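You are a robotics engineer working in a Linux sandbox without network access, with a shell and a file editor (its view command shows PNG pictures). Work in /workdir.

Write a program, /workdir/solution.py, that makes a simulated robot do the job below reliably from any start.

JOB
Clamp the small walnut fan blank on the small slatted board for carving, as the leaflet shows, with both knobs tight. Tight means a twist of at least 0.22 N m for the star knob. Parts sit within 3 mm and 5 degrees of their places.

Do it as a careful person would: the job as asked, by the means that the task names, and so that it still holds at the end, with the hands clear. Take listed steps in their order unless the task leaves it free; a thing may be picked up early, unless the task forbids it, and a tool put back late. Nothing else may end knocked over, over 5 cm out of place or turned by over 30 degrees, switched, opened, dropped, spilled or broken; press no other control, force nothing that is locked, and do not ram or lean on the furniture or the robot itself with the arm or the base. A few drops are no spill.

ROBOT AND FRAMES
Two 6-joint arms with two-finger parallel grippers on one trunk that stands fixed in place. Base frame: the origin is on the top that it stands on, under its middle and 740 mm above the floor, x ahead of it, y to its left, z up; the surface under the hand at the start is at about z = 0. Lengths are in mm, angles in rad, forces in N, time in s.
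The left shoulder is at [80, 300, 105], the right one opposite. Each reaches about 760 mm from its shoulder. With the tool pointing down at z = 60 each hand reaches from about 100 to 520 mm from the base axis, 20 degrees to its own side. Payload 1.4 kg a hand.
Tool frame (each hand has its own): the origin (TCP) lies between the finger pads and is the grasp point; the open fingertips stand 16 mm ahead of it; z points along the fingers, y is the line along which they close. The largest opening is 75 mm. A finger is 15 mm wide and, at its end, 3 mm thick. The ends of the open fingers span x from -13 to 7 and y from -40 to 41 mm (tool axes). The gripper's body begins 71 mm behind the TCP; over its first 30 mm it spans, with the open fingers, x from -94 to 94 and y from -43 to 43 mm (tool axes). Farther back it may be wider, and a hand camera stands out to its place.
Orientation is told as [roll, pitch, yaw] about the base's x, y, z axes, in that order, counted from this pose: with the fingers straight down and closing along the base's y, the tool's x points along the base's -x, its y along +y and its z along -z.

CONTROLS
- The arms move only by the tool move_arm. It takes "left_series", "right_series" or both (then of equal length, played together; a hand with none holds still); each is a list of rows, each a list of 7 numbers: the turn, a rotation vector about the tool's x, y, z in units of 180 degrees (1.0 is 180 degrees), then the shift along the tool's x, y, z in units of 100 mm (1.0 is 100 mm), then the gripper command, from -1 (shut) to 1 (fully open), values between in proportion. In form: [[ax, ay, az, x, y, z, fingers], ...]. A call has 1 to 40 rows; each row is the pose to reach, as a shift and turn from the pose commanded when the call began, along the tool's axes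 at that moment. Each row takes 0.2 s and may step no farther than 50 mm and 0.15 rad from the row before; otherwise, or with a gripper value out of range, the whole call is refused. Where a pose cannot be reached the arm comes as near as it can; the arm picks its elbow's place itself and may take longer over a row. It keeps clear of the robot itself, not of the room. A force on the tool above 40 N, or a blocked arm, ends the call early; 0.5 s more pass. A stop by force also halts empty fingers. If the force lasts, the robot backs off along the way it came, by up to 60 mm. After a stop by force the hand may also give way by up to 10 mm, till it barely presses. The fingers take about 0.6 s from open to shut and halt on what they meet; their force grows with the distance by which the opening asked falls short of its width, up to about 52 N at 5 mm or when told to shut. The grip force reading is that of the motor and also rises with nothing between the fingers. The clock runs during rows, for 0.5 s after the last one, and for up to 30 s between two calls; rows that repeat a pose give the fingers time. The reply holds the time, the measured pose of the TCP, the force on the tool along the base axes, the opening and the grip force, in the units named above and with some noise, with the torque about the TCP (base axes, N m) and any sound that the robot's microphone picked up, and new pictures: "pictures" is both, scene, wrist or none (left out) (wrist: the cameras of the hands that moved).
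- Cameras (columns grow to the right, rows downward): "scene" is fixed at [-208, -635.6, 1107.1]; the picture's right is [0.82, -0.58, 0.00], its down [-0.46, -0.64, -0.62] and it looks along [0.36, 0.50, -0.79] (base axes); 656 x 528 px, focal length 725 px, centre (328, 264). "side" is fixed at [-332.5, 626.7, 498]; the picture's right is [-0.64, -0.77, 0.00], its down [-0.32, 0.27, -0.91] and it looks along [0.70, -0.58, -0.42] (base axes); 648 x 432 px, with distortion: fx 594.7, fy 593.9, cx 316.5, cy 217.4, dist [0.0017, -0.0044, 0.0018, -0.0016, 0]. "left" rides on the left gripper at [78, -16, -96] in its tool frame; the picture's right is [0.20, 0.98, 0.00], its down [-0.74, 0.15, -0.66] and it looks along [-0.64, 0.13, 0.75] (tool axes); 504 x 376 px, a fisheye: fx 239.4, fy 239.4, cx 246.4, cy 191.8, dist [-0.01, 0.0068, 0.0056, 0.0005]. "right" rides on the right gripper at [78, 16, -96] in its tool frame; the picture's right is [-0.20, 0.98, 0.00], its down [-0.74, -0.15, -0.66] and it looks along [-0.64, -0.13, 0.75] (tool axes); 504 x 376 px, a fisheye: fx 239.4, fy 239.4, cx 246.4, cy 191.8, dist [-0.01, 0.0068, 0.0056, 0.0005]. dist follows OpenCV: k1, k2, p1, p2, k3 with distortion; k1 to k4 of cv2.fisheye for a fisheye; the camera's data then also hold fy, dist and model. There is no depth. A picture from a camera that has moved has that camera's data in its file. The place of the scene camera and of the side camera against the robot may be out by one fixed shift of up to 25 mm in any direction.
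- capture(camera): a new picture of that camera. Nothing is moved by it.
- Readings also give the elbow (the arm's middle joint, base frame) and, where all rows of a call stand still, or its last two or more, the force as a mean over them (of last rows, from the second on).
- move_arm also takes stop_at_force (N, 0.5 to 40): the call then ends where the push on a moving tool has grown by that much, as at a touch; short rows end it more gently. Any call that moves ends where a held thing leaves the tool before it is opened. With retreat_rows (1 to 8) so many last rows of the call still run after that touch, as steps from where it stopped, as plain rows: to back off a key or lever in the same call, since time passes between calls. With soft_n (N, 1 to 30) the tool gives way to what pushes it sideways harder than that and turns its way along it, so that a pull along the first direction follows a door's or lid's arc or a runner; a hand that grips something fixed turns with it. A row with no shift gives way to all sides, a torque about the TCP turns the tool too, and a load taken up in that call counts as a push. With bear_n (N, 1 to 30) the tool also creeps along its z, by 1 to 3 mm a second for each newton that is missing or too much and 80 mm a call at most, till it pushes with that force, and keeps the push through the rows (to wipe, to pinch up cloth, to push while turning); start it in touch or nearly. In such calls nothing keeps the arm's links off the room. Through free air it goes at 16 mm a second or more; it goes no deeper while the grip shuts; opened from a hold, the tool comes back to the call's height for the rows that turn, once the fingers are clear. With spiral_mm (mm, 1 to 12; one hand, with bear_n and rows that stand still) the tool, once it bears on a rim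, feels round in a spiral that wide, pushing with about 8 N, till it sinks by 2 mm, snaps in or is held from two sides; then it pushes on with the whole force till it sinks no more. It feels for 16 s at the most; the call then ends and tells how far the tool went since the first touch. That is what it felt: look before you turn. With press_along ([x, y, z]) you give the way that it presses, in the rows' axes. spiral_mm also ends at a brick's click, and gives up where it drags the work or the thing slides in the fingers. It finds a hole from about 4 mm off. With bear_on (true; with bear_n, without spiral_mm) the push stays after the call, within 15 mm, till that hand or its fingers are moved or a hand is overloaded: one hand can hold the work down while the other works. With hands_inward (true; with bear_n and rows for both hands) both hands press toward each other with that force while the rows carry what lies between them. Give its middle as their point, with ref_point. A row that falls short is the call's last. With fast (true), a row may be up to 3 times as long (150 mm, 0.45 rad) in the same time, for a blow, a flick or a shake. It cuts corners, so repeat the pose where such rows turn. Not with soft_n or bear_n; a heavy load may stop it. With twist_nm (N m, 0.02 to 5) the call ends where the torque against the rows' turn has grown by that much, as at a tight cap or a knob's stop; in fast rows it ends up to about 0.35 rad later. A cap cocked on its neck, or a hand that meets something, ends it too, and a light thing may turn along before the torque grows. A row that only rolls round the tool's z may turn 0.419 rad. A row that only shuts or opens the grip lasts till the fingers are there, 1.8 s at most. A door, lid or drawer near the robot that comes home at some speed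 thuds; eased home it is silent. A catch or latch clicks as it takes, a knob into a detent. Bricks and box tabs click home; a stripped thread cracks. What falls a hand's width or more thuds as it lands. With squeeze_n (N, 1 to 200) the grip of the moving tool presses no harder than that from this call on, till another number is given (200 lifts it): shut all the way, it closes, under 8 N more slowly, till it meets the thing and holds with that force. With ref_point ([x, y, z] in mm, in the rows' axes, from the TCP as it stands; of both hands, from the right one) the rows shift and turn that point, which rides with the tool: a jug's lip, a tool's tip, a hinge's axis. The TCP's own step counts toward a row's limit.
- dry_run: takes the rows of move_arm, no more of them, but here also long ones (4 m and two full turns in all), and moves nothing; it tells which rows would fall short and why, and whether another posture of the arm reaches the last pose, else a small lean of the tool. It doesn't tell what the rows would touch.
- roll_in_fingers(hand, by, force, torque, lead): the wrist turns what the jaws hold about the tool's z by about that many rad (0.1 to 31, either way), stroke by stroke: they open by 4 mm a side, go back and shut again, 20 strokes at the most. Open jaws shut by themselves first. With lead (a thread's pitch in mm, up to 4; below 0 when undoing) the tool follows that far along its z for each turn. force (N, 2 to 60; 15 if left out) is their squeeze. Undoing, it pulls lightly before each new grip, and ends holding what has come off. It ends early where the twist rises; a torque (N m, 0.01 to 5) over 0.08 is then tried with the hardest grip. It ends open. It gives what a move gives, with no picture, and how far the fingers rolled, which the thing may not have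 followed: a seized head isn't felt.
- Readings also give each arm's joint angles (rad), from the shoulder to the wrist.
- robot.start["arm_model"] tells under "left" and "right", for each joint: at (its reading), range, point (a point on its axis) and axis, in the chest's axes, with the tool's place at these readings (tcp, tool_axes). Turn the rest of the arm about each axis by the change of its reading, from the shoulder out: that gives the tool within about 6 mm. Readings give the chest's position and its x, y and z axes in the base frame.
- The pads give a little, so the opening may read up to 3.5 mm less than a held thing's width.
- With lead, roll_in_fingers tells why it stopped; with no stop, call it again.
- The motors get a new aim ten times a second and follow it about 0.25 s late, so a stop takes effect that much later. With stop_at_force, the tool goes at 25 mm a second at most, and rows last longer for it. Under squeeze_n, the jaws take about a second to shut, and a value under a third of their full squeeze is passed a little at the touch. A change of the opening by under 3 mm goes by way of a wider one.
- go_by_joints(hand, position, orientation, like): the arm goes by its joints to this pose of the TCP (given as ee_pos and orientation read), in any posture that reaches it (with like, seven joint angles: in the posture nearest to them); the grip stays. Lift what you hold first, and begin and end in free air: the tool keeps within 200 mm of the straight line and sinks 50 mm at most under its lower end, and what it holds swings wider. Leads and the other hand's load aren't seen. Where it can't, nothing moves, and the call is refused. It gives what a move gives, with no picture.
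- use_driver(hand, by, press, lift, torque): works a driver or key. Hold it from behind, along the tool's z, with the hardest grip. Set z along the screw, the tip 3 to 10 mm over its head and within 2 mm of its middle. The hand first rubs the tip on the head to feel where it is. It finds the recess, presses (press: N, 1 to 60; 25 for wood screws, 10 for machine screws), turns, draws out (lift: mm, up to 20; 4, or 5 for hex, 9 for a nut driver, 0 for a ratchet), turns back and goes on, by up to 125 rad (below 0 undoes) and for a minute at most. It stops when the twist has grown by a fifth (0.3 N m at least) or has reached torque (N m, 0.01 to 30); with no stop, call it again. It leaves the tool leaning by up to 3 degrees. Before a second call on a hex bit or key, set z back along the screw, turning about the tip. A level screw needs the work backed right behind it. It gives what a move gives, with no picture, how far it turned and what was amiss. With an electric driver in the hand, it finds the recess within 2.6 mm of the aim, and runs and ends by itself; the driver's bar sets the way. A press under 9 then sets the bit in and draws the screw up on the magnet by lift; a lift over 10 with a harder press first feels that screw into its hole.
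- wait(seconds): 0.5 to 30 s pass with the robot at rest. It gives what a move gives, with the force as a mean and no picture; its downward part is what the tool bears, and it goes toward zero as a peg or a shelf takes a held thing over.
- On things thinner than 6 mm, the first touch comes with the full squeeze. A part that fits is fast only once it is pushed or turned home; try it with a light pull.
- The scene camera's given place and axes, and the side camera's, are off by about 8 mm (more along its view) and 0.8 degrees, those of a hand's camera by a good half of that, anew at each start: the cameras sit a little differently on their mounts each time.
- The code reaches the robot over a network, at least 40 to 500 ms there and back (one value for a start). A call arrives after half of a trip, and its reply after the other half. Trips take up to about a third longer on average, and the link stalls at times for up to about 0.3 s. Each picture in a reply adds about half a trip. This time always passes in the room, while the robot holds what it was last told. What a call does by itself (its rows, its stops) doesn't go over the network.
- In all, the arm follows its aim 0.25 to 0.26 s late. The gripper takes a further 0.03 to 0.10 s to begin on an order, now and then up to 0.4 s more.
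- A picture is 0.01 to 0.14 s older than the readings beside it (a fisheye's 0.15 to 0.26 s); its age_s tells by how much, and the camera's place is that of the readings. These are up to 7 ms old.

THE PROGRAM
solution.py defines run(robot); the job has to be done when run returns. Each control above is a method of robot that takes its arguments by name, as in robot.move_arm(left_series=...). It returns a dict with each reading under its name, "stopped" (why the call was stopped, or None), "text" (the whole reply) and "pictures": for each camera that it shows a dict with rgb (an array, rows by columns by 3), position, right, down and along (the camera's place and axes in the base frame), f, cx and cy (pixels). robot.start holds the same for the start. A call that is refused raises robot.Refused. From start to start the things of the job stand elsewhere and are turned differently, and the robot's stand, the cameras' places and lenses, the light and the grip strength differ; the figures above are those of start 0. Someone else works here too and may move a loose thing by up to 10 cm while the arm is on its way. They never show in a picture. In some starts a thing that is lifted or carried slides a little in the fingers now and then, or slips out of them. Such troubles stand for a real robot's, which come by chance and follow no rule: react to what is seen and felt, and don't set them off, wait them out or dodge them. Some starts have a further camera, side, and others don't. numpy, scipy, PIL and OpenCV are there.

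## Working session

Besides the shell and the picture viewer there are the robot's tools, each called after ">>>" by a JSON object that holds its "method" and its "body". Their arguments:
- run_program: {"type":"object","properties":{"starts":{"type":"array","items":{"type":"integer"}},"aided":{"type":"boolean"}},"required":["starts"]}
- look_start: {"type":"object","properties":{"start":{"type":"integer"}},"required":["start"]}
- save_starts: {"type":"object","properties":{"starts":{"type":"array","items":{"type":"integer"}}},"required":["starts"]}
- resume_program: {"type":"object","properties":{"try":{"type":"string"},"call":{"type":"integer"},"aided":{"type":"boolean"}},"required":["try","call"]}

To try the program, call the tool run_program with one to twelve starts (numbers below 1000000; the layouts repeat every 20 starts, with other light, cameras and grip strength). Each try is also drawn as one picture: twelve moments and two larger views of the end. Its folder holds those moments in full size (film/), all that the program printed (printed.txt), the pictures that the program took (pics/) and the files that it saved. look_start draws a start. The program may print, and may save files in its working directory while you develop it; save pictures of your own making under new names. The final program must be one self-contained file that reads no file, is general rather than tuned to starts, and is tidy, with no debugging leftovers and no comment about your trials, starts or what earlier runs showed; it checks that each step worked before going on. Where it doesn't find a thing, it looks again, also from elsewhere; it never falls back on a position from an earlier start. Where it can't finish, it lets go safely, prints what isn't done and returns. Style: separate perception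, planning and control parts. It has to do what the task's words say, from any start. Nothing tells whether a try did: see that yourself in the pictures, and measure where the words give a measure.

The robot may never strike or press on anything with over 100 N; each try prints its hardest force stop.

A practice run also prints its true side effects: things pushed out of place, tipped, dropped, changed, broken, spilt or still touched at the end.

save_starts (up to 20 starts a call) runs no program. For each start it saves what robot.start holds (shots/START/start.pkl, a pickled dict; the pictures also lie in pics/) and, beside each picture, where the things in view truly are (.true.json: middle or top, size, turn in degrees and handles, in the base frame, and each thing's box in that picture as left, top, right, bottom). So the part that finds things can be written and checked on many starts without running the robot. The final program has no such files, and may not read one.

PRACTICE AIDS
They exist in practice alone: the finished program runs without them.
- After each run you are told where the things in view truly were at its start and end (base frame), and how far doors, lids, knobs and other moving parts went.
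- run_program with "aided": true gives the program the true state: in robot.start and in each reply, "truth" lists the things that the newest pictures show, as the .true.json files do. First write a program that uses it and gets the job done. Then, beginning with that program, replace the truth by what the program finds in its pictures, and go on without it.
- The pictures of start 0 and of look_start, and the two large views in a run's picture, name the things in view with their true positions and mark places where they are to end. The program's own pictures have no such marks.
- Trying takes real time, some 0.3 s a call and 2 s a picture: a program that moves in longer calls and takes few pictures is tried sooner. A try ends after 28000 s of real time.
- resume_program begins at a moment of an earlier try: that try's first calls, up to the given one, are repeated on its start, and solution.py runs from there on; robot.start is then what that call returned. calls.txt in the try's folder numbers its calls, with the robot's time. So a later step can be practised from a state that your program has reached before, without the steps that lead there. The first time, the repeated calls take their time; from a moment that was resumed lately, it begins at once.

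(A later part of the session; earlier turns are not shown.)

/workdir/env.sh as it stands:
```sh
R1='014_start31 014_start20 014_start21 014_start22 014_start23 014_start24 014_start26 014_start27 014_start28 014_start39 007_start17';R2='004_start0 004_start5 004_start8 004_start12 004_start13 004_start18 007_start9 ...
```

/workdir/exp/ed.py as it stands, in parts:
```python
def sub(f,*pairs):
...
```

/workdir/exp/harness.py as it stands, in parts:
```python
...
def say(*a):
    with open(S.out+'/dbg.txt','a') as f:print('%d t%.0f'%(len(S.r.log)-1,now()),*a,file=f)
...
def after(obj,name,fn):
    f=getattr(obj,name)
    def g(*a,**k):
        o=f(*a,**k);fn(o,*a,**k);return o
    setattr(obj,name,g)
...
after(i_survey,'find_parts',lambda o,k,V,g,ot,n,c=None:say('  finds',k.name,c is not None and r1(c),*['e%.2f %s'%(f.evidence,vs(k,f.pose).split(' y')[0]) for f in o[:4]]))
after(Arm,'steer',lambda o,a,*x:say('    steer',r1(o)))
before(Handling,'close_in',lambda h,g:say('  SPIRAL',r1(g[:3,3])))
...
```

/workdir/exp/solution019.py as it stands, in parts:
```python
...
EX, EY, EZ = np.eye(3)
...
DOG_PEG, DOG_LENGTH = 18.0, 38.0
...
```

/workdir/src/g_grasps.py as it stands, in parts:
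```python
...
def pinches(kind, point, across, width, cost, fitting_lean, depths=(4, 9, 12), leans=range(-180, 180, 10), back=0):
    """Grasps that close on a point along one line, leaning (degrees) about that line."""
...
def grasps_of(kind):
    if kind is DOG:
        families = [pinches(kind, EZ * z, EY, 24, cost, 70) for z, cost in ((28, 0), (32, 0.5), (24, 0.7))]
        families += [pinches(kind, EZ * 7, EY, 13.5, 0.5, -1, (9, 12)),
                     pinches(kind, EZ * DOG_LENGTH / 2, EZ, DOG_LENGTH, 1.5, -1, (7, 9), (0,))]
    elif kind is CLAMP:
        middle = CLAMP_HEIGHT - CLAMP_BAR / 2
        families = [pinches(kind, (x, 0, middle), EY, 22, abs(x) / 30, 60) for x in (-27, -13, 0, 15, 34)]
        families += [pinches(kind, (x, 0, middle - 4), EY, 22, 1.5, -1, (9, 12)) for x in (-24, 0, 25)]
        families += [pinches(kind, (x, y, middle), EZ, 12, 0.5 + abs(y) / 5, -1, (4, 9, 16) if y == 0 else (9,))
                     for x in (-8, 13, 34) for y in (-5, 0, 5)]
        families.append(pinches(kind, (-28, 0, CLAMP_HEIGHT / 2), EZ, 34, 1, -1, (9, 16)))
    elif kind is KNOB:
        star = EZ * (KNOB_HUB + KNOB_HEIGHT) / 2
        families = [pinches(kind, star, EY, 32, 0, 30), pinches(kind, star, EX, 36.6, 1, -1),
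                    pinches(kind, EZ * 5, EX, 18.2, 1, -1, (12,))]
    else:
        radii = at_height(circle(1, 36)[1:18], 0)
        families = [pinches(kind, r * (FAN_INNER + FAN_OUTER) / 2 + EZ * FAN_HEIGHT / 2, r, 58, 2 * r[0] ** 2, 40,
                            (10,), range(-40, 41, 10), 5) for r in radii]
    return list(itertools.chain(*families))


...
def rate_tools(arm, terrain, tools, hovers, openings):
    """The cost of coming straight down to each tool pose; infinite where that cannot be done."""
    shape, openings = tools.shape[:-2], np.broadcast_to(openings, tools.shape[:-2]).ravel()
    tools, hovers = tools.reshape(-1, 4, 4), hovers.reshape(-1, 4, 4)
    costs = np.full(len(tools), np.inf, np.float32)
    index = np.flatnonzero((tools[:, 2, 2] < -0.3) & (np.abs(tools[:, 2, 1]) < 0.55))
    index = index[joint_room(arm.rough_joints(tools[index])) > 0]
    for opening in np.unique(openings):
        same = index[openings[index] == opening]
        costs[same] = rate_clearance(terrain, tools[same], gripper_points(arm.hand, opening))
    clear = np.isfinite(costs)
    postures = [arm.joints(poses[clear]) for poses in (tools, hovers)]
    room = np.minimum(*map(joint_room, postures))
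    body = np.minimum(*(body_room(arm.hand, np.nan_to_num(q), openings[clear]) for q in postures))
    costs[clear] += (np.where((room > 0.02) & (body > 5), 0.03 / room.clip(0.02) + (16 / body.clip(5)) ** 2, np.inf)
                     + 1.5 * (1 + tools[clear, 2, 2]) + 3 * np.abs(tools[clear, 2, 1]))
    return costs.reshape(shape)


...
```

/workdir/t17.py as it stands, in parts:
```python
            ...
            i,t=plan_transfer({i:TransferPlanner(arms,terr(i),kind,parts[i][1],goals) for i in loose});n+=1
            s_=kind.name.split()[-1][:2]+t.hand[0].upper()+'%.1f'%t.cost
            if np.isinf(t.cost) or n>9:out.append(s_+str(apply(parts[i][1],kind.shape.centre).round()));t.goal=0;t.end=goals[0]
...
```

```bash
cd /workdir && PYTHONPATH=exp python3 - <<'EOF'
from ed import sub
sub('src/g_grasps.py','''(np.where((room > 0.02) & (body > 5), 0.03 / room.clip(0.02) + (16 / body.clip(5)) ** 2, np.inf)''','''(np.where((room > 0.02) & (body > -4), 0.03 / room.clip(0.02) + 14 * np.exp(-body / 7), np.inf)''',
'''        families += [pinches(kind, EZ * 7, EY, 13.5, 0.5, -1, (9, 12)),
                     pinches(kind, EZ * DOG_LENGTH / 2, EZ, DOG_LENGTH, 1.5, -1, (7, 9), (0,))]
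''','''        families += [pinches(kind, EZ * 7, EY, 13.5, 0.5, -1, (9, 12)), pinches(kind, EZ * 3, EY, 13.5, 2, -1, (12,)),
                     pinches(kind, EZ * DOG_LENGTH / 2, EZ, DOG_LENGTH, 1.5, -1, (7, 9), (0,))]
''')
EOF
python3 build.py; . ./env.sh; python3 t47.py | cut -c1-110; (python3 t17.py 1 0 1 2 3 4 5 6 7 8 9 > v/a.txt 2>&1 & python3 t17.py 2 10 11 12 13 14 15 16 17 18 19 > v/b.txt 2>&1; wait); cat v/a.txt v/b.txt
```

```text
built ok
0 bench dog [247. 168.  12.] T89 y100 inf -> 11.7 clear 0 reach 0
0 bench dog [127.6 310.1  12. ] T89 y-80 inf -> inf clear 86 reach 86 body -10 with hover -14
1 bench dog [502.9 175.6  12. ] T89 y-111 12.0 -> 11.9 clear 0 reach 0
2 bench dog [109.4 333.1  12. ] T89 y139 inf -> inf clear 46 reach 46 body -6 with hover -10
2 bench dog [122.8 310.6  12. ] T89 y103 inf -> inf clear 48 reach 48 body -7 with hover -10
3 star knob [ 125.8 -357.6   13.1] T0 y-79 inf -> 19.9 clear 262 reach 198 body -2 with hover -2
5 bench dog [247.4 134.8  12. ] T89 y103 inf -> inf clear 0 reach 0
6 bench dog [120.9 279.1  12. ] T89 y-48 inf -> inf clear 63 reach 55 body -12 with hover -12
7 clamp [ 128.9 -318.    16.9] T179 y-79 inf -> 25.1 clear 12 reach 12 body -4 with hover -4
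8 bench dog [305.4 313.7  20. ] T89 y-65 inf -> inf clear 0 reach 0
10 star knob [ 242.6 -182.3   14.2] T61 y20 13.2 -> 12.5 clear 0 reach 0
13 bench dog [239.6  56.7  12. ] T89 y123 11.6 -> 11.3 clear 0 reach 0
15 bench dog [101.7 260.6  12. ] T89 y120 inf -> 36.2 clear 94 reach 86 body -15 with hover -15
16 bench dog [134.4 291.3  12. ] T89 y-68 11.3 -> 12.3 clear 114 reach 110 body 7 with hover 3
16 star knob [ 228.3 -311.1   16.4] T89 y143 inf -> 28.6 clear 6 reach 2 body -4 with hover -4
19 star knob [ 348.9 -386.8   22.2] T61 y-127 12.7 -> 12.7 clear 0 reach 0
19 star knob [ 114.7 -306.    13.1] T0 y171 inf -> inf clear 70 reach 56 body -14 with hover -18
19 star knob [ 131.2 -343.8   13.1] T180 y-102 inf -> 9.8 clear 76 reach 76 body 4 with hover 4
2 bench dog [112.5 319.   12. ] T89 y-169 inf -> 16.7 clear 94 reach 92 body -2 with hover -2
0 doL0.9 doL1.0 doL1.3 blL1.8 clR1.1 clR20.9> clR14.9> clR6.0!in knR0.5(r240) knR3.2(l240) 49s
1 doL0.9 doL0.9 doL1.3 blL7.9> blL2.2 clR0.8 clL0.9 knL1.0(l240) knR7.2> knL0.5(l240) 19s
2 doL0.9 doL0.9 doL0.9 blL1.8 clR0.6 clL1.4 knL0.5(l240) knR1.9(l180) 12s
3 doR0.9 doL1.0 doL1.5 blL4.4 clR0.9 clR21.9> clR16.3> clR7.5!in knR0.5(r240) knR3.4(l240) 49s
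4 doR0.9 doL1.0 doL1.5 blL2.2 clR1.1 clR5.7> clL0.7 knR0.5(r240) knR1.8(l240) 24s
5 doL0.9 doR0.9 doR14.0> doL6.9> doL1.0 blL1.9 clR1.3 clR6.0> clL0.7 knR0.5(r240) knR15.4> knL7.5> knL0.5(l240) 71s
6 doL0.9 doL0.9 doL0.9 blL1.8 clR1.2 clR1.5 knR0.5(l240) knR2.7(r120) 11s
7 doR0.9 doR1.0 doL1.5 blR3.5 clR0.6 clR1.2 knR0.5(r240) knR0.6(r180) 11s
8 doL0.9 doL1.0 doL11.6> doR5.3 blL7.2> blL1.9 clR0.6 clR5.2> clL0.6 knR0.5(r240) knR2.8(l240) 43s
9 doR0.9 doL0.9 doL1.1 blL2.1 clR0.9 clR2.6 knR0.5(r240) knR2.1(l240) 15s
10 doR0.9 doR1.0 doL1.1 blL2.2 clR0.7 clR1.6 knR0.5(r240) knL2.0(l180) 18s
11 doL0.9 doL0.9 doL9.8> doR4.8 blL1.8 clR0.6 clL0.7 knR0.6(l180) knL0.6(l240) 28s
12 doL0.9 doL0.9 doL21.4> doR3.6 blL1.7 clL1.1 clR5.5> clL1.0 knL0.7(l240) knR6.1> knL1.5(l180) 38s
13 doL0.9 doL0.9 doL1.3 blL1.8 clR1.5 clR5.9> clL1.0 knR0.5(r240) knR2.9(l240) 20s
14 doL0.9 doL1.1 doL1.5 blL1.8 clR0.6 clR1.4 knR0.5(r240) knR3.0(l240) 9s
15 doL0.9 doL1.0 doL1.1 blL1.8 clR1.2 clL2.1 knL0.5(l240) knR0.5(r240) 11s
16 doL0.9 doL1.1 doL1.7 blL1.8 clL1.3 clR5.6> clR1.0 knR0.5(r240) knR5.8> knL0.6(l240) 32s
17 doL0.9 doL0.9 doL1.0 blL1.8 clR0.6 clR5.9> clL0.6 knR1.0(r240) knR2.8(l240) 21s
18 doL0.9 doL1.0 doL1.6 blL1.8 clR0.7 clR3.4 knR0.5(l240) knR2.8(l120) 12s
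19 doR0.9 doL1.0 doL12.5> doL4.9 blL2.2 clR0.9 clR5.4> clL0.6 knR0.4(r240) knR1.8(l180) 42s
```

```bash
cd /workdir && grep -h "PLAN" runs/017_start60/dbg.txt runs/017_start63/dbg.txt runs/018_start72/dbg.txt | grep "clamp\|goal None" | cut -c1-210; sed -e 's/^            s_=kind.name/            if t.cost>5:print("   ",kind.name,t.hand,round(t.cost,1),t.grasp.tool[:3,3].round(),t.grasp.tool[:3,2].round(1),t.grasp.width,kind.middle(t.start).round(),"->",kind.middle(t.end).round(),[(body_room(t.hand,arms[t.hand].joints(p@t.grasp.tool)[None],t.opening).round(),joint_room(arms[t.hand].joints(p@t.grasp.tool)).round(2),(p@t.grasp.tool)[2,1:3]) for p in (t.start,t.end)])\n&/' t17.py > t17v.py; . ./env.sh; python3 t17v.py 1 0 > v/a.txt & python3 t17v.py 1 3 12 > v/b.txt; wait; cat v/a.txt v/b.txt | sed 's/np.float64//g; s/array//g'
```

```text
195 t339 PLAN clamp right goal 1 cost1.2 g [-15.0 0.0 31.5] [0.5 0.0 -0.9] w 22 44.0 from [201.4 -175.0 7.9] T18 y167 to [326.7 -78.2 43.8] T0 y89
222 t383 PLAN clamp right goal None cost20.9 g [-1.1 -10.8 28.0] [-0.8 0.6 0.0] w 12 34.0 from [400.0 -306.4 18.8] T90 y155 to [200.0 -210.0 40.7] T89 y-150
255 t452 PLAN clamp right goal None cost10.6 g [3.9 0.0 28.7] [-1.0 0.0 -0.2] w 22 44.0 from [200.7 -210.2 40.7] T90 y10 to [200.0 -210.0 40.7] T89 y-59
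288 t522 PLAN clamp right goal 0 cost3.2 g [-6.1 0.0 33.8] [-0.8 0.0 -0.6] w 22 44.0 from [200.7 -209.5 40.7] T90 y19 to [327.3 138.2 43.8] T0 y-90
194 t296 PLAN clamp right goal 1 cost0.9 g [-13.7 0.0 31.9] [0.2 0.0 -1.0] w 22 44.0 from [210.6 -450.9 7.9] T18 y-157 to [327.3 -178.4 43.8] T0 y90
221 t333 PLAN clamp right goal None cost26.1 g [-8.0 -9.0 28.0] [0.0 1.0 0.0] w 12 34.0 from [458.0 -358.8 10.7] T90 y-72 to [190.0 -140.0 10.8] T89 y119
253 t392 PLAN clamp right goal None cost20.3 g [17.5 -7.8 28.0] [-0.5 0.9 0.0] w 12 34.0 from [189.3 -141.3 10.8] T90 y119 to [190.0 -70.0 40.7] T89 y29
286 t455 PLAN clamp right goal None cost11.3 g [3.9 0.0 28.7] [-1.0 0.0 -0.2] w 22 44.0 from [189.9 -72.0 40.7] T90 y-133 to [190.0 -140.0 40.7] T89 y-30
317 t516 PLAN clamp right goal 0 cost4.3 g [-6.1 0.0 33.8] [-0.8 0.0 -0.6] w 22 44.0 from [188.7 -141.3 40.7] T90 y-9 to [327.2 38.0 43.8] T0 y-89
390 t660 PLAN clamp right goal 0 cost1.5 g [-25.6 0.0 31.8] [-0.3 0.0 -0.9] w 22 44.0 from [351.4 36.7 43.8] T0 y-92 to [327.2 38.0 43.8] T0 y-89
135 t219 PLAN bench dog left goal None cost20.4 g [-6.9 0.0 18.2] [0.8 0.0 0.6] w 24 33.0 from [314.6 530.7 20.0] T90 y-9 to [330.0 -160.0 21.0] T89 y-120
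249 t394 PLAN clamp left goal 0 cost1.1 g [0.0 0.0 32.0] [0.0 0.0 -1.0] w 22 44.0 from [336.7 -64.5 15.9] T18 y83 to [422.5 179.7 43.8] T0 y176
276 t427 PLAN clamp left goal None cost5.6 g [-1.4 0.0 31.8] [0.3 0.0 -0.9] w 22 44.0 from [178.0 -65.5 7.9] T18 y130 to [400.0 310.0 7.9] T18 y90
310 t487 PLAN clamp left goal 0 cost1.0 g [-0.7 0.0 31.9] [0.2 0.0 -1.0] w 22 44.0 from [398.3 309.0 7.9] T18 y89 to [206.5 194.0 43.8] T0 y-3
    clamp right 20.9 [-28.   9.  17.] [ 0. -1.  0.] 34 [ 400. -305.   20.] -> [ 200. -210.   11.] [(([150.]), (0.44), ([ 0., -1.])), (([49.]), (0.57), ([ 0., -1.]))]
    clamp right 14.9 [38.  8. 28.] [-0.5 -0.9  0. ] 12 [ 200. -210.   11.] -> [ 190. -140.   41.] [(([58.]), (0.5), ([-0.  , -0.87])), (([38.]), (0.5), ([-0. , -0.5]))]
    clamp right 6.0 [-6.  0. 34.] [-0.8  0.  -0.6] 22 [ 190. -140.   41.] -> [327. 138.  44.] [(([23.]), (0.25), ([ 0.  , -0.77])), (([111.]), (1.04), ([ 0.  , -0.64]))]
0 doL0.9 doL1.0 doL1.3 blL1.8 clR1.1 clR20.9> clR14.9> clR6.0!in knR0.5(r240) knR3.2(l240) 55s
    clamp right 20.4 [34.  9. 28.] [-0. -1.  0.] 12 [ 457. -358.   11.] -> [ 200. -210.   11.] [(([150.]), (0.43), ([-0., -1.])), (([54.]), (0.62), ([-0., -1.]))]
    clamp right 14.9 [38.  8. 28.] [-0.5 -0.9  0. ] 12 [ 200. -210.   11.] -> [ 190. -140.   41.] [(([58.]), (0.5), ([-0.  , -0.87])), (([38.]), (0.5), ([-0. , -0.5]))]
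    clamp right 6.0 [-6.  0. 34.] [-0.8  0.  -0.6] 22 [ 190. -140.   41.] -> [327.  38.  44.] [(([23.]), (0.25), ([ 0.  , -0.77])), (([148.]), (0.93), ([ 0.  , -0.64]))]
3 doR0.9 doL1.1 doL1.7 blL3.7 clR0.7 clR20.4> clR14.9> clR6.0!in knR0.5(r240) knR2.9(l180) 58s
    bench dog left 21.3 [12.  0.  9.] [-1.   0.  -0.2] 13.5 [316. 527.  21.] -> [340.  30.  12.] [(([150.]), (0.77), ([-0.26, -0.95])), (([150.]), (0.62), ([ 0.  , -0.98]))]
    clamp right 5.5 [-1.  0. 32.] [ 0.3  0.  -0.9] 22 [179. -66.   8.] -> [190.   0.   8.] [(([85.]), (0.35), ([ 0., -1.])), (([93.]), (0.48), ([ 0., -1.]))]
    star knob right 5.1 [ 0.  0. 24.] [ 0.  0. -1.] 32 [ 461. -168.   13.] -> [190.   0.  13.] [(([150.]), (0.37), ([ 0., -1.])), (([83.]), (0.56), ([ 0., -1.]))]
12 doL0.9 doL0.9 doL21.3> doR3.5 blL1.7 clL1.1 clR5.5> clL0.9 knL0.7(l240) knR5.1> knL0.5(l180) 38s
```

```bash
cd /workdir && PYTHONPATH=exp python3 - <<'EOF'
from ed import sub
sub('src/g_grasps.py','14 * np.exp(-body / 7)','10 * np.exp(-body / 12)')
sub('exp/harness.py',"after(Arm,'steer'","after(i_survey,'plan_detour',lambda o,*a:say('DETOUR',o is not None and len(o)))\nafter(Arm,'steer'")
EOF
python3 build.py dev; rm -rf exp/src021; cp -r src exp/src021
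```

```text
built ok
```

>>> {"method": "run_program", "body": {"starts": [102,108,111,112,113,119,120,123], "aided": true}}

```text
start 102: the program ran to its end; ended at 1310 s after 691 calls; force stops 0; side effects: none; picture: runs/021_start102/film.png
truly, at the start (base frame, mm): small slatted board middle [360.0, 128.0, 34.0], turned -86.0 degrees; small walnut fan blank middle [428.0, 477.0, 20.0], turned 168.0 degrees; pine bench dog middle [207.0, 373.0, 19.0], turned 63.0 degrees; pine bench dog middle [273.0, 538.0, 28.0], turned 34.0 degrees; pine bench dog middle [202.0, 482.0, 19.0], turned -118.0 degrees; hold-down clamp middle [214.0, -217.0, 8.0], turned -96.0 degrees; hold-down clamp middle [284.0, -186.0, 26.0], turned 90.0 degrees; star knob middle [350.0, -191.0, 22.0], turned 0.0 degrees; star knob middle [215.0, -54.0, 13.0], turned 33.0 degrees; blue duster middle [284.0, 624.0, 15.0], its own corners [[260.0, 617.0, 6.0], [215.0, 592.0, 1.0], [394.0, 595.0, 1.0], [390.0, 720.0, 1.0]], 35% lying open; clamp board middle [340.0, -155.0, 16.0], turned -90.0 degrees; green t-shirt middle [408.0, -360.0, 44.0], its own corners (two of the hem, then the upper outer ends) [[400.0, -266.0, 3.0], [427.0, -370.0, 2.0], [279.0, -279.0, 12.0], [467.0, -291.0, 1.0]], the middle of its top edge [376.0, -470.0, 4.0], 12% lying open; blank board middle [363.0, 427.0, 14.0], turned -94.0 degrees; clamping leaflet middle [592.0, 75.0, 133.0], turned -95.0 degrees; yellow duster middle [601.0, 571.0, 17.0], its own corners [[516.0, 601.0, 1.0], [499.0, 563.0, 1.0], [676.0, 567.0, 1.0], [649.0, 638.0, 3.0]], 29% lying open
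truly, at the end (base frame, mm): small slatted board middle [360.0, 128.0, 34.0], turned -87.0 degrees; small walnut fan blank middle [356.0, 129.0, 38.0], turned -87.0 degrees; pine bench dog middle [397.0, 60.0, 28.0], turned -162.0 degrees; pine bench dog middle [390.0, 200.0, 28.0], turned 129.0 degrees; pine bench dog middle [418.0, 131.0, 28.0], turned 17.0 degrees; hold-down clamp middle [331.0, 234.0, 44.0], turned -87.0 degrees; hold-down clamp middle [342.0, 20.0, 44.0], turned 93.0 degrees; star knob middle [343.0, 14.0, 74.0], turned -125.0 degrees; star knob middle [330.0, 240.0, 74.0], turned -119.0 degrees; green t-shirt middle [408.0, -360.0, 44.0], its own corners (two of the hem, then the upper outer ends) [[400.0, -266.0, 3.0], [427.0, -370.0, 2.0], [279.0, -279.0, 12.0], [467.0, -291.0, 1.0]], the middle of its top edge [376.0, -470.0, 4.0], 12% lying open; blank board middle [363.0, 427.0, 14.0], turned -94.0 degrees; blue duster middle [284.0, 624.0, 15.0], its own corners [[260.0, 617.0, 6.0], [215.0, 592.0, 1.0], [394.0, 595.0, 1.0], [390.0, 720.0, 1.0]], 35% lying open; clamp board middle [340.0, -155.0, 16.0], turned -90.0 degrees
The blank is clamped and both knobs are tight.

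start 108: the program ran to its end; ended at 1328 s after 669 calls; force stops 0; side effects: none; picture: runs/021_start108/film.png
truly, at the start (base frame, mm): small slatted board middle [348.0, 27.0, 34.0], turned -88.0 degrees; small walnut fan blank middle [456.0, 337.0, 19.0], turned 168.0 degrees; pine bench dog middle [353.0, 346.0, 28.0], turned -3.0 degrees; pine bench dog middle [196.0, 254.0, 19.0], turned 120.0 degrees; pine bench dog middle [218.0, 119.0, 19.0], turned 129.0 degrees; hold-down clamp middle [222.0, -263.0, 8.0], turned 71.0 degrees; hold-down clamp middle [170.0, -156.0, 8.0], turned 104.0 degrees; star knob middle [454.0, -306.0, 13.0], turned 35.0 degrees; star knob middle [340.0, -182.0, 22.0], turned -47.0 degrees; blank board middle [346.0, 316.0, 14.0], turned -89.0 degrees; clamp board middle [340.0, -255.0, 16.0], turned -90.0 degrees; green t-shirt middle [408.0, -460.0, 44.0], its own corners (two of the hem, then the upper outer ends) [[400.0, -366.0, 3.0], [427.0, -470.0, 2.0], [279.0, -379.0, 12.0], [467.0, -391.0, 1.0]], the middle of its top edge [376.0, -570.0, 4.0], 12% lying open; blue duster middle [284.0, 524.0, 15.0], its own corners [[260.0, 517.0, 6.0], [215.0, 492.0, 1.0], [394.0, 495.0, 1.0], [390.0, 620.0, 1.0]], 35% lying open; yellow duster middle [601.0, 471.0, 17.0], its own corners [[516.0, 501.0, 1.0], [499.0, 463.0, 1.0], [676.0, 467.0, 1.0], [649.0, 538.0, 3.0]], 29% lying open; clamping leaflet middle [579.0, 13.0, 133.0], turned -88.0 degrees; folded green t-shirt middle [474.0, -384.0, -271.0], turned -89.0 degrees
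truly, at the end (base frame, mm): small slatted board middle [348.0, 27.0, 34.0], turned -89.0 degrees; small walnut fan blank middle [345.0, 27.0, 38.0], turned -89.0 degrees; pine bench dog middle [384.0, -42.0, 28.0], turned 76.0 degrees; pine bench dog middle [406.0, 28.0, 28.0], turned -49.0 degrees; pine bench dog middle [380.0, 98.0, 28.0], turned 1.0 degrees; hold-down clamp middle [323.0, 134.0, 44.0], turned -88.0 degrees; hold-down clamp middle [327.0, -81.0, 44.0], turned 91.0 degrees; star knob middle [322.0, 139.0, 74.0], turned -52.0 degrees; star knob middle [327.0, -86.0, 74.0], turned -129.0 degrees; green t-shirt middle [408.0, -460.0, 44.0], its own corners (two of the hem, then the upper outer ends) [[400.0, -366.0, 3.0], [427.0, -470.0, 2.0], [279.0, -379.0, 12.0], [467.0, -391.0, 1.0]], the middle of its top edge [376.0, -570.0, 4.0], 12% lying open; blank board middle [346.0, 316.0, 14.0], turned -89.0 degrees; blue duster middle [284.0, 524.0, 15.0], its own corners [[260.0, 517.0, 6.0], [215.0, 492.0, 1.0], [394.0, 495.0, 1.0], [390.0, 620.0, 1.0]], 35% lying open; clamp board middle [340.0, -255.0, 16.0], turned -90.0 degrees; yellow duster middle [601.0, 471.0, 17.0], its own corners [[516.0, 501.0, 1.0], [499.0, 463.0, 1.0], [676.0, 467.0, 1.0], [649.0, 538.0, 3.0]], 29% lying open
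The blank is clamped and both knobs are tight.

start 111: the program ran to its end; ended at 768 s after 554 calls; force stops 0; side effects: none; picture: runs/021_start111/film.png
truly, at the start (base frame, mm): small slatted board middle [350.0, 130.0, 34.0], turned -90.0 degrees; small walnut fan blank middle [398.0, 420.0, 20.0], turned -90.0 degrees; pine bench dog middle [234.0, 323.0, 12.0], turned -159.0 degrees; pine bench dog middle [199.0, 356.0, 19.0], turned 27.0 degrees; pine bench dog middle [237.0, 414.0, 19.0], turned -118.0 degrees; hold-down clamp middle [185.0, -67.0, 8.0], turned -13.0 degrees; hold-down clamp middle [315.0, -186.0, 26.0], turned 93.0 degrees; star knob middle [375.0, -99.0, 22.0], turned -73.0 degrees; star knob middle [205.0, -146.0, 13.0], turned -79.0 degrees; clamp board middle [340.0, -155.0, 16.0], turned -90.0 degrees; green t-shirt middle [408.0, -360.0, 44.0], its own corners (two of the hem, then the upper outer ends) [[400.0, -266.0, 3.0], [427.0, -370.0, 2.0], [279.0, -279.0, 12.0], [467.0, -291.0, 1.0]], the middle of its top edge [376.0, -470.0, 4.0], 12% lying open; blank board middle [360.0, 420.0, 14.0], turned -90.0 degrees; clamping leaflet middle [584.0, 155.0, 133.0], turned -88.0 degrees; yellow duster middle [601.0, 571.0, 17.0], its own corners [[516.0, 601.0, 1.0], [499.0, 563.0, 1.0], [676.0, 567.0, 1.0], [649.0, 638.0, 3.0]], 29% lying open; blue duster middle [284.0, 624.0, 15.0], its own corners [[260.0, 617.0, 6.0], [215.0, 592.0, 1.0], [394.0, 595.0, 1.0], [390.0, 720.0, 1.0]], 35% lying open
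truly, at the end (base frame, mm): small slatted board middle [350.0, 130.0, 34.0], turned -90.0 degrees; small walnut fan blank middle [398.0, 420.0, 20.0], turned -90.0 degrees; pine bench dog middle [234.0, 323.0, 12.0], turned -159.0 degrees; pine bench dog middle [199.0, 356.0, 19.0], turned 27.0 degrees; pine bench dog middle [237.0, 414.0, 19.0], turned -118.0 degrees; hold-down clamp middle [185.0, -67.0, 8.0], turned -13.0 degrees; hold-down clamp middle [315.0, -186.0, 26.0], turned 93.0 degrees; star knob middle [375.0, -99.0, 22.0], turned -73.0 degrees; star knob middle [205.0, -146.0, 13.0], turned -79.0 degrees; blank board middle [360.0, 420.0, 14.0], turned -90.0 degrees; green t-shirt middle [408.0, -360.0, 44.0], its own corners (two of the hem, then the upper outer ends) [[400.0, -266.0, 3.0], [427.0, -370.0, 2.0], [279.0, -279.0, 12.0], [467.0, -291.0, 1.0]], the middle of its top edge [376.0, -470.0, 4.0], 12% lying open; blue duster middle [284.0, 624.0, 15.0], its own corners [[260.0, 617.0, 6.0], [215.0, 592.0, 1.0], [394.0, 595.0, 1.0], [390.0, 720.0, 1.0]], 35% lying open; clamp board middle [340.0, -155.0, 16.0], turned -90.0 degrees; clamping leaflet middle [584.0, 155.0, 133.0], turned -88.0 degrees; yellow duster middle [601.0, 571.0, 17.0], its own corners [[516.0, 601.0, 1.0], [499.0, 563.0, 1.0], [676.0, 567.0, 1.0], [649.0, 638.0, 3.0]], 29% lying open
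Setback: the slatted board is not in sight
Setback: the slatted board is not in sight
Setback: the slatted board is not in sight
Setback: the slatted board is not in sight
Setback: the slatted board is not in sight
Setback: the slatted board is not in sight
Setback: the slatted board is not in sight
Setback: the slatted board is not in sight
Setback: the slatted board is not in sight
Setback: the slatted board is not in sight
Setback: the slatted board is not in sight
Setback: the slatted board is not in sight
Not done: fan blank not fitted; bench dog not fitted; bench dog not fitted; bench dog not fitted; clamp not fitted; clamp not fitted; star knob not fitted; star knob not fitted; star knob not tight; star knob not tight.

start 112: the program ran to its end; ended at 1410 s after 834 calls; force stops 0; side effects: none; picture: runs/021_start112/film.png
truly, at the start (base frame, mm): small slatted board middle [314.0, 162.0, 34.0], turned 176.0 degrees; small walnut fan blank middle [388.0, 481.0, 20.0], turned -90.0 degrees; pine bench dog middle [316.0, 527.0, 21.0], turned -125.0 degrees; pine bench dog middle [315.0, 307.0, 19.0], turned 78.0 degrees; pine bench dog middle [222.0, 324.0, 19.0], turned 45.0 degrees; hold-down clamp middle [336.0, -64.0, 17.0], turned 83.0 degrees; hold-down clamp middle [179.0, -66.0, 8.0], turned 131.0 degrees; star knob middle [221.0, -184.0, 13.0], turned -151.0 degrees; star knob middle [461.0, -168.0, 13.0], turned -149.0 degrees; green t-shirt middle [408.0, -309.0, 43.0], its own corners (two of the hem, then the upper outer ends) [[400.0, -216.0, 3.0], [427.0, -320.0, 2.0], [278.0, -230.0, 12.0], [467.0, -241.0, 1.0]], the middle of its top edge [376.0, -420.0, 4.0], 12% lying open; blank board middle [350.0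, 480.0, 14.0], turned -90.0 degrees; clamp board middle [333.0, -107.0, 16.0], turned -90.0 degrees; clamping leaflet middle [610.0, 131.0, 133.0], turned -90.0 degrees; yellow duster middle [601.0, 621.0, 17.0], its own corners [[516.0, 651.0, 1.0], [499.0, 613.0, 1.0], [676.0, 617.0, 1.0], [649.0, 688.0, 3.0]], 29% lying open; folded green t-shirt middle [474.0, -234.0, -271.0], turned -89.0 degrees; blue duster middle [284.0, 674.0, 15.0], its own corners [[260.0, 667.0, 6.0], [215.0, 642.0, 1.0], [394.0, 645.0, 1.0], [390.0, 770.0, 1.0]], 35% lying open
truly, at the end (base frame, mm): small slatted board middle [314.0, 163.0, 34.0], turned 176.0 degrees; small walnut fan blank middle [313.0, 167.0, 38.0], turned 176.0 degrees; pine bench dog middle [381.0, 123.0, 28.0], turned 11.0 degrees; pine bench dog middle [242.0, 134.0, 28.0], turned 159.0 degrees; pine bench dog middle [310.0, 104.0, 28.0], turned -150.0 degrees; hold-down clamp middle [422.0, 179.0, 44.0], turned 176.0 degrees; hold-down clamp middle [207.0, 192.0, 44.0], turned -4.0 degrees; star knob middle [203.0, 193.0, 74.0], turned 80.0 degrees; star knob middle [428.0, 178.0, 74.0], turned 170.0 degrees; green t-shirt middle [408.0, -309.0, 43.0], its own corners (two of the hem, then the upper outer ends) [[400.0, -216.0, 3.0], [427.0, -320.0, 2.0], [278.0, -230.0, 12.0], [467.0, -241.0, 1.0]], the middle of its top edge [376.0, -420.0, 4.0], 12% lying open; blank board middle [350.0, 480.0, 14.0], turned -90.0 degrees; blue duster middle [284.0, 674.0, 15.0], its own corners [[260.0, 667.0, 6.0], [215.0, 642.0, 1.0], [394.0, 645.0, 1.0], [390.0, 770.0, 1.0]], 35% lying open; clamp board middle [333.0, -107.0, 16.0], turned -90.0 degrees
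Setback: the fan blank is not where it was
Setback: the fan blank does not sit in its place
The blank is clamped and both knobs are tight.

start 113: the program ran to its end; ended at 1081 s after 644 calls; force stops 0; side effects: none; picture: runs/021_start113/film.png
truly, at the start (base frame, mm): small slatted board middle [345.0, 30.0, 34.0], turned -89.0 degrees; small walnut fan blank middle [398.0, 320.0, 20.0], turned -90.0 degrees; pine bench dog middle [218.0, 213.0, 19.0], turned 166.0 degrees; pine bench dog middle [252.0, 355.0, 19.0], turned -178.0 degrees; pine bench dog middle [209.0, 126.0, 19.0], turned 42.0 degrees; hold-down clamp middle [352.0, -272.0, 26.0], turned 42.0 degrees; hold-down clamp middle [288.0, -293.0, 26.0], turned 91.0 degrees; star knob middle [196.0, -21.0, 13.0], turned -54.0 degrees; star knob middle [226.0, -272.0, 13.0], turned 177.0 degrees; blank board middle [360.0, 320.0, 14.0], turned -90.0 degrees; clamp board middle [342.0, -255.0, 16.0], turned -86.0 degrees; green t-shirt middle [408.0, -460.0, 44.0], its own corners (two of the hem, then the upper outer ends) [[400.0, -366.0, 3.0], [427.0, -470.0, 2.0], [279.0, -379.0, 12.0], [467.0, -391.0, 1.0]], the middle of its top edge [376.0, -570.0, 4.0], 12% lying open; blue duster middle [284.0, 524.0, 15.0], its own corners [[260.0, 517.0, 6.0], [215.0, 492.0, 1.0], [394.0, 495.0, 1.0], [390.0, 620.0, 1.0]], 35% lying open; yellow duster middle [601.0, 471.0, 17.0], its own corners [[516.0, 501.0, 1.0], [499.0, 463.0, 1.0], [676.0, 467.0, 1.0], [649.0, 538.0, 3.0]], 29% lying open; clamping leaflet middle [580.0, -5.0, 133.0], turned -89.0 degrees; folded green t-shirt middle [474.0, -384.0, -271.0], turned -89.0 degrees
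truly, at the end (base frame, mm): small slatted board middle [346.0, 29.0, 34.0], turned -89.0 degrees; small walnut fan blank middle [341.0, 29.0, 38.0], turned -89.0 degrees; pine bench dog middle [405.0, 31.0, 28.0], turned -14.0 degrees; pine bench dog middle [382.0, -40.0, 28.0], turned -117.0 degrees; pine bench dog middle [378.0, 100.0, 28.0], turned 114.0 degrees; hold-down clamp middle [326.0, -78.0, 44.0], turned 93.0 degrees; hold-down clamp middle [320.0, 136.0, 44.0], turned -89.0 degrees; star knob middle [326.0, -84.0, 74.0], turned 171.0 degrees; star knob middle [320.0, 142.0, 74.0], turned 121.0 degrees; green t-shirt middle [408.0, -460.0, 44.0], its own corners (two of the hem, then the upper outer ends) [[400.0, -366.0, 3.0], [427.0, -470.0, 2.0], [279.0, -379.0, 12.0], [467.0, -391.0, 1.0]], the middle of its top edge [376.0, -570.0, 4.0], 12% lying open; blank board middle [360.0, 320.0, 14.0], turned -90.0 degrees; blue duster middle [284.0, 524.0, 15.0], its own corners [[260.0, 517.0, 6.0], [215.0, 492.0, 1.0], [394.0, 495.0, 1.0], [390.0, 620.0, 1.0]], 35% lying open; clamp board middle [342.0, -255.0, 16.0], turned -86.0 degrees; yellow duster middle [601.0, 471.0, 17.0], its own corners [[516.0, 501.0, 1.0], [499.0, 463.0, 1.0], [676.0, 467.0, 1.0], [649.0, 538.0, 3.0]], 29% lying open
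The blank is clamped and both knobs are tight.

start 119: the program ran to its end; ended at 1240 s after 651 calls; force stops 0; side effects: none; picture: runs/021_start119/film.png
truly, at the start (base frame, mm): small slatted board middle [350.0, -70.0, 34.0], turned -90.0 degrees; small walnut fan blank middle [398.0, 220.0, 20.0], turned -90.0 degrees; pine bench dog middle [198.0, 177.0, 19.0], turned 1.0 degrees; pine bench dog middle [291.0, 334.0, 15.0], turned -17.0 degrees; pine bench dog middle [191.0, -93.0, 19.0], turned -74.0 degrees; hold-down clamp middle [468.0, -329.0, 8.0], turned 28.0 degrees; hold-down clamp middle [354.0, -312.0, 17.0], turned -14.0 degrees; star knob middle [317.0, -419.0, 22.0], turned 36.0 degrees; star knob middle [190.0, -351.0, 13.0], turned 100.0 degrees; clamp board middle [340.0, -355.0, 16.0], turned -90.0 degrees; blank board middle [360.0, 220.0, 14.0], turned -90.0 degrees; blue duster middle [284.0, 424.0, 15.0], its own corners [[260.0, 417.0, 6.0], [215.0, 392.0, 1.0], [394.0, 395.0, 1.0], [390.0, 520.0, 1.0]], 35% lying open; yellow duster middle [601.0, 371.0, 17.0], its own corners [[516.0, 401.0, 1.0], [499.0, 363.0, 1.0], [676.0, 367.0, 1.0], [649.0, 438.0, 3.0]], 29% lying open; clamping leaflet middle [608.0, -135.0, 133.0], turned -90.0 degrees; green t-shirt middle [408.0, -560.0, 44.0], its own corners (two of the hem, then the upper outer ends) [[400.0, -466.0, 3.0], [427.0, -570.0, 2.0], [279.0, -479.0, 12.0], [467.0, -491.0, 1.0]], the middle of its top edge [376.0, -670.0, 4.0], 12% lying open
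truly, at the end (base frame, mm): small slatted board middle [350.0, -70.0, 34.0], turned -90.0 degrees; small walnut fan blank middle [346.0, -71.0, 38.0], turned -90.0 degrees; pine bench dog middle [384.0, 0.0, 28.0], turned -163.0 degrees; pine bench dog middle [409.0, -70.0, 28.0], turned -164.0 degrees; pine bench dog middle [385.0, -140.0, 28.0], turned -165.0 degrees; hold-down clamp middle [328.0, 37.0, 44.0], turned -90.0 degrees; hold-down clamp middle [327.0, -177.0, 44.0], turned 90.0 degrees; star knob middle [328.0, -183.0, 74.0], turned 41.0 degrees; star knob middle [327.0, 43.0, 74.0], turned 87.0 degrees; blue duster middle [284.0, 424.0, 15.0], its own corners [[260.0, 417.0, 6.0], [215.0, 391.0, 1.0], [394.0, 395.0, 1.0], [390.0, 520.0, 1.0]], 35% lying open; clamp board middle [340.0, -355.0, 16.0], turned -90.0 degrees; green t-shirt middle [408.0, -560.0, 44.0], its own corners (two of the hem, then the upper outer ends) [[400.0, -466.0, 3.0], [427.0, -570.0, 2.0], [279.0, -479.0, 12.0], [467.0, -491.0, 1.0]], the middle of its top edge [376.0, -670.0, 4.0], 12% lying open; blank board middle [360.0, 220.0, 14.0], turned -90.0 degrees
The blank is clamped and both knobs are tight.

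start 120: the program ran to its end; ended at 1153 s after 690 calls; force stops 0; side effects: none; picture: runs/021_start120/film.png
truly, at the start (base frame, mm): small slatted board middle [350.0, 30.0, 34.0], turned -90.0 degrees; small walnut fan blank middle [398.0, 320.0, 20.0], turned -90.0 degrees; pine bench dog middle [247.0, 252.0, 19.0], turned 138.0 degrees; pine bench dog middle [194.0, 375.0, 19.0], turned -38.0 degrees; pine bench dog middle [216.0, 134.0, 19.0], turned -46.0 degrees; hold-down clamp middle [400.0, -305.0, 20.0], turned 156.0 degrees; hold-down clamp middle [202.0, -174.0, 8.0], turned 168.0 degrees; star knob middle [233.0, -318.0, 13.0], turned 64.0 degrees; star knob middle [382.0, -228.0, 22.0], turned -114.0 degrees; blank board middle [360.0, 320.0, 14.0], turned -90.0 degrees; clamp board middle [353.0, -259.0, 16.0], turned -92.0 degrees; green t-shirt middle [408.0, -460.0, 44.0], its own corners (two of the hem, then the upper outer ends) [[400.0, -366.0, 3.0], [427.0, -470.0, 2.0], [279.0, -379.0, 12.0], [467.0, -391.0, 1.0]], the middle of its top edge [376.0, -570.0, 4.0], 12% lying open; blue duster middle [284.0, 524.0, 15.0], its own corners [[260.0, 517.0, 6.0], [215.0, 492.0, 1.0], [394.0, 495.0, 1.0], [390.0, 620.0, 1.0]], 35% lying open; yellow duster middle [601.0, 471.0, 17.0], its own corners [[516.0, 501.0, 1.0], [499.0, 463.0, 1.0], [676.0, 467.0, 1.0], [649.0, 538.0, 3.0]], 29% lying open; clamping leaflet middle [600.0, 76.0, 133.0], turned -89.0 degrees
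truly, at the end (base frame, mm): small slatted board middle [350.0, 30.0, 34.0], turned -90.0 degrees; small walnut fan blank middle [345.0, 30.0, 38.0], turned -90.0 degrees; pine bench dog middle [384.0, -40.0, 28.0], turned -168.0 degrees; pine bench dog middle [408.0, 30.0, 28.0], turned 107.0 degrees; pine bench dog middle [384.0, 99.0, 28.0], turned 21.0 degrees; hold-down clamp middle [327.0, 137.0, 44.0], turned -90.0 degrees; hold-down clamp middle [327.0, -77.0, 44.0], turned 90.0 degrees; star knob middle [327.0, -83.0, 74.0], turned 56.0 degrees; star knob middle [327.0, 143.0, 74.0], turned 56.0 degrees; green t-shirt middle [408.0, -460.0, 44.0], its own corners (two of the hem, then the upper outer ends) [[400.0, -366.0, 3.0], [427.0, -470.0, 2.0], [279.0, -379.0, 12.0], [467.0, -391.0, 1.0]], the middle of its top edge [376.0, -570.0, 4.0], 12% lying open; blank board middle [360.0, 320.0, 14.0], turned -90.0 degrees; blue duster middle [284.0, 524.0, 15.0], its own corners [[260.0, 517.0, 6.0], [215.0, 492.0, 1.0], [394.0, 495.0, 1.0], [390.0, 620.0, 1.0]], 35% lying open; clamp board middle [353.0, -259.0, 16.0], turned -92.0 degrees; yellow duster middle [601.0, 471.0, 17.0], its own corners [[516.0, 501.0, 1.0], [499.0, 463.0, 1.0], [676.0, 467.0, 1.0], [649.0, 538.0, 3.0]], 29% lying open
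Setback: the clamp is not where it was
The blank is clamped and both knobs are tight.

start 123: the program ran to its end; ended at 1333 s after 814 calls; force stops 0; side effects: none; picture: runs/021_start123/film.png
truly, at the start (base frame, mm): small slatted board middle [350.0, -70.0, 34.0], turned -90.0 degrees; small walnut fan blank middle [419.0, 225.0, 20.0], turned 171.0 degrees; pine bench dog middle [246.0, 208.0, 19.0], turned -160.0 degrees; pine bench dog middle [207.0, 17.0, 19.0], turned -65.0 degrees; pine bench dog middle [252.0, 282.0, 19.0], turned -122.0 degrees; hold-down clamp middle [457.0, -358.0, 11.0], turned -72.0 degrees; hold-down clamp middle [209.0, -450.0, 8.0], turned -158.0 degrees; star knob middle [193.0, -340.0, 13.0], turned 42.0 degrees; star knob middle [320.0, -320.0, 22.0], turned -72.0 degrees; clamp board middle [340.0, -355.0, 16.0], turned -90.0 degrees; blank board middle [360.0, 220.0, 14.0], turned -90.0 degrees; blue duster middle [284.0, 424.0, 15.0], its own corners [[260.0, 417.0, 6.0], [215.0, 392.0, 1.0], [394.0, 395.0, 1.0], [390.0, 520.0, 1.0]], 35% lying open; yellow duster middle [601.0, 371.0, 17.0], its own corners [[516.0, 401.0, 1.0], [499.0, 363.0, 1.0], [676.0, 367.0, 1.0], [649.0, 438.0, 3.0]], 29% lying open; clamping leaflet middle [578.0, -89.0, 133.0], turned -90.0 degrees; green t-shirt middle [408.0, -560.0, 44.0], its own corners (two of the hem, then the upper outer ends) [[400.0, -466.0, 3.0], [427.0, -570.0, 2.0], [279.0, -479.0, 12.0], [467.0, -491.0, 1.0]], the middle of its top edge [376.0, -670.0, 4.0], 12% lying open
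truly, at the end (base frame, mm): small slatted board middle [351.0, -69.0, 34.0], turned -90.0 degrees; small walnut fan blank middle [346.0, -70.0, 38.0], turned -90.0 degrees; pine bench dog middle [385.0, 0.0, 28.0], turned 44.0 degrees; pine bench dog middle [384.0, -139.0, 28.0], turned 109.0 degrees; pine bench dog middle [409.0, -70.0, 28.0], turned 75.0 degrees; hold-down clamp middle [328.0, 38.0, 44.0], turned -91.0 degrees; hold-down clamp middle [326.0, -177.0, 44.0], turned 92.0 degrees; star knob middle [329.0, 44.0, 74.0], turned 0.0 degrees; star knob middle [327.0, -182.0, 74.0], turned 150.0 degrees; blue duster middle [284.0, 424.0, 15.0], its own corners [[260.0, 417.0, 6.0], [215.0, 392.0, 1.0], [394.0, 395.0, 1.0], [390.0, 520.0, 1.0]], 35% lying open; clamp board middle [340.0, -355.0, 16.0], turned -90.0 degrees; blank board middle [360.0, 220.0, 14.0], turned -90.0 degrees; green t-shirt middle [408.0, -560.0, 44.0], its own corners (two of the hem, then the upper outer ends) [[400.0, -466.0, 3.0], [427.0, -570.0, 2.0], [279.0, -479.0, 12.0], [467.0, -491.0, 1.0]], the middle of its top edge [376.0, -670.0, 4.0], 12% lying open; yellow duster middle [601.0, 371.0, 17.0], its own corners [[516.0, 401.0, 1.0], [499.0, 363.0, 1.0], [676.0, 367.0, 1.0], [649.0, 438.0, 3.0]], 29% lying open
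Setback: the right arm fell short
Setback: the right arm fell short
The blank is clamped and both knobs are tight.
```

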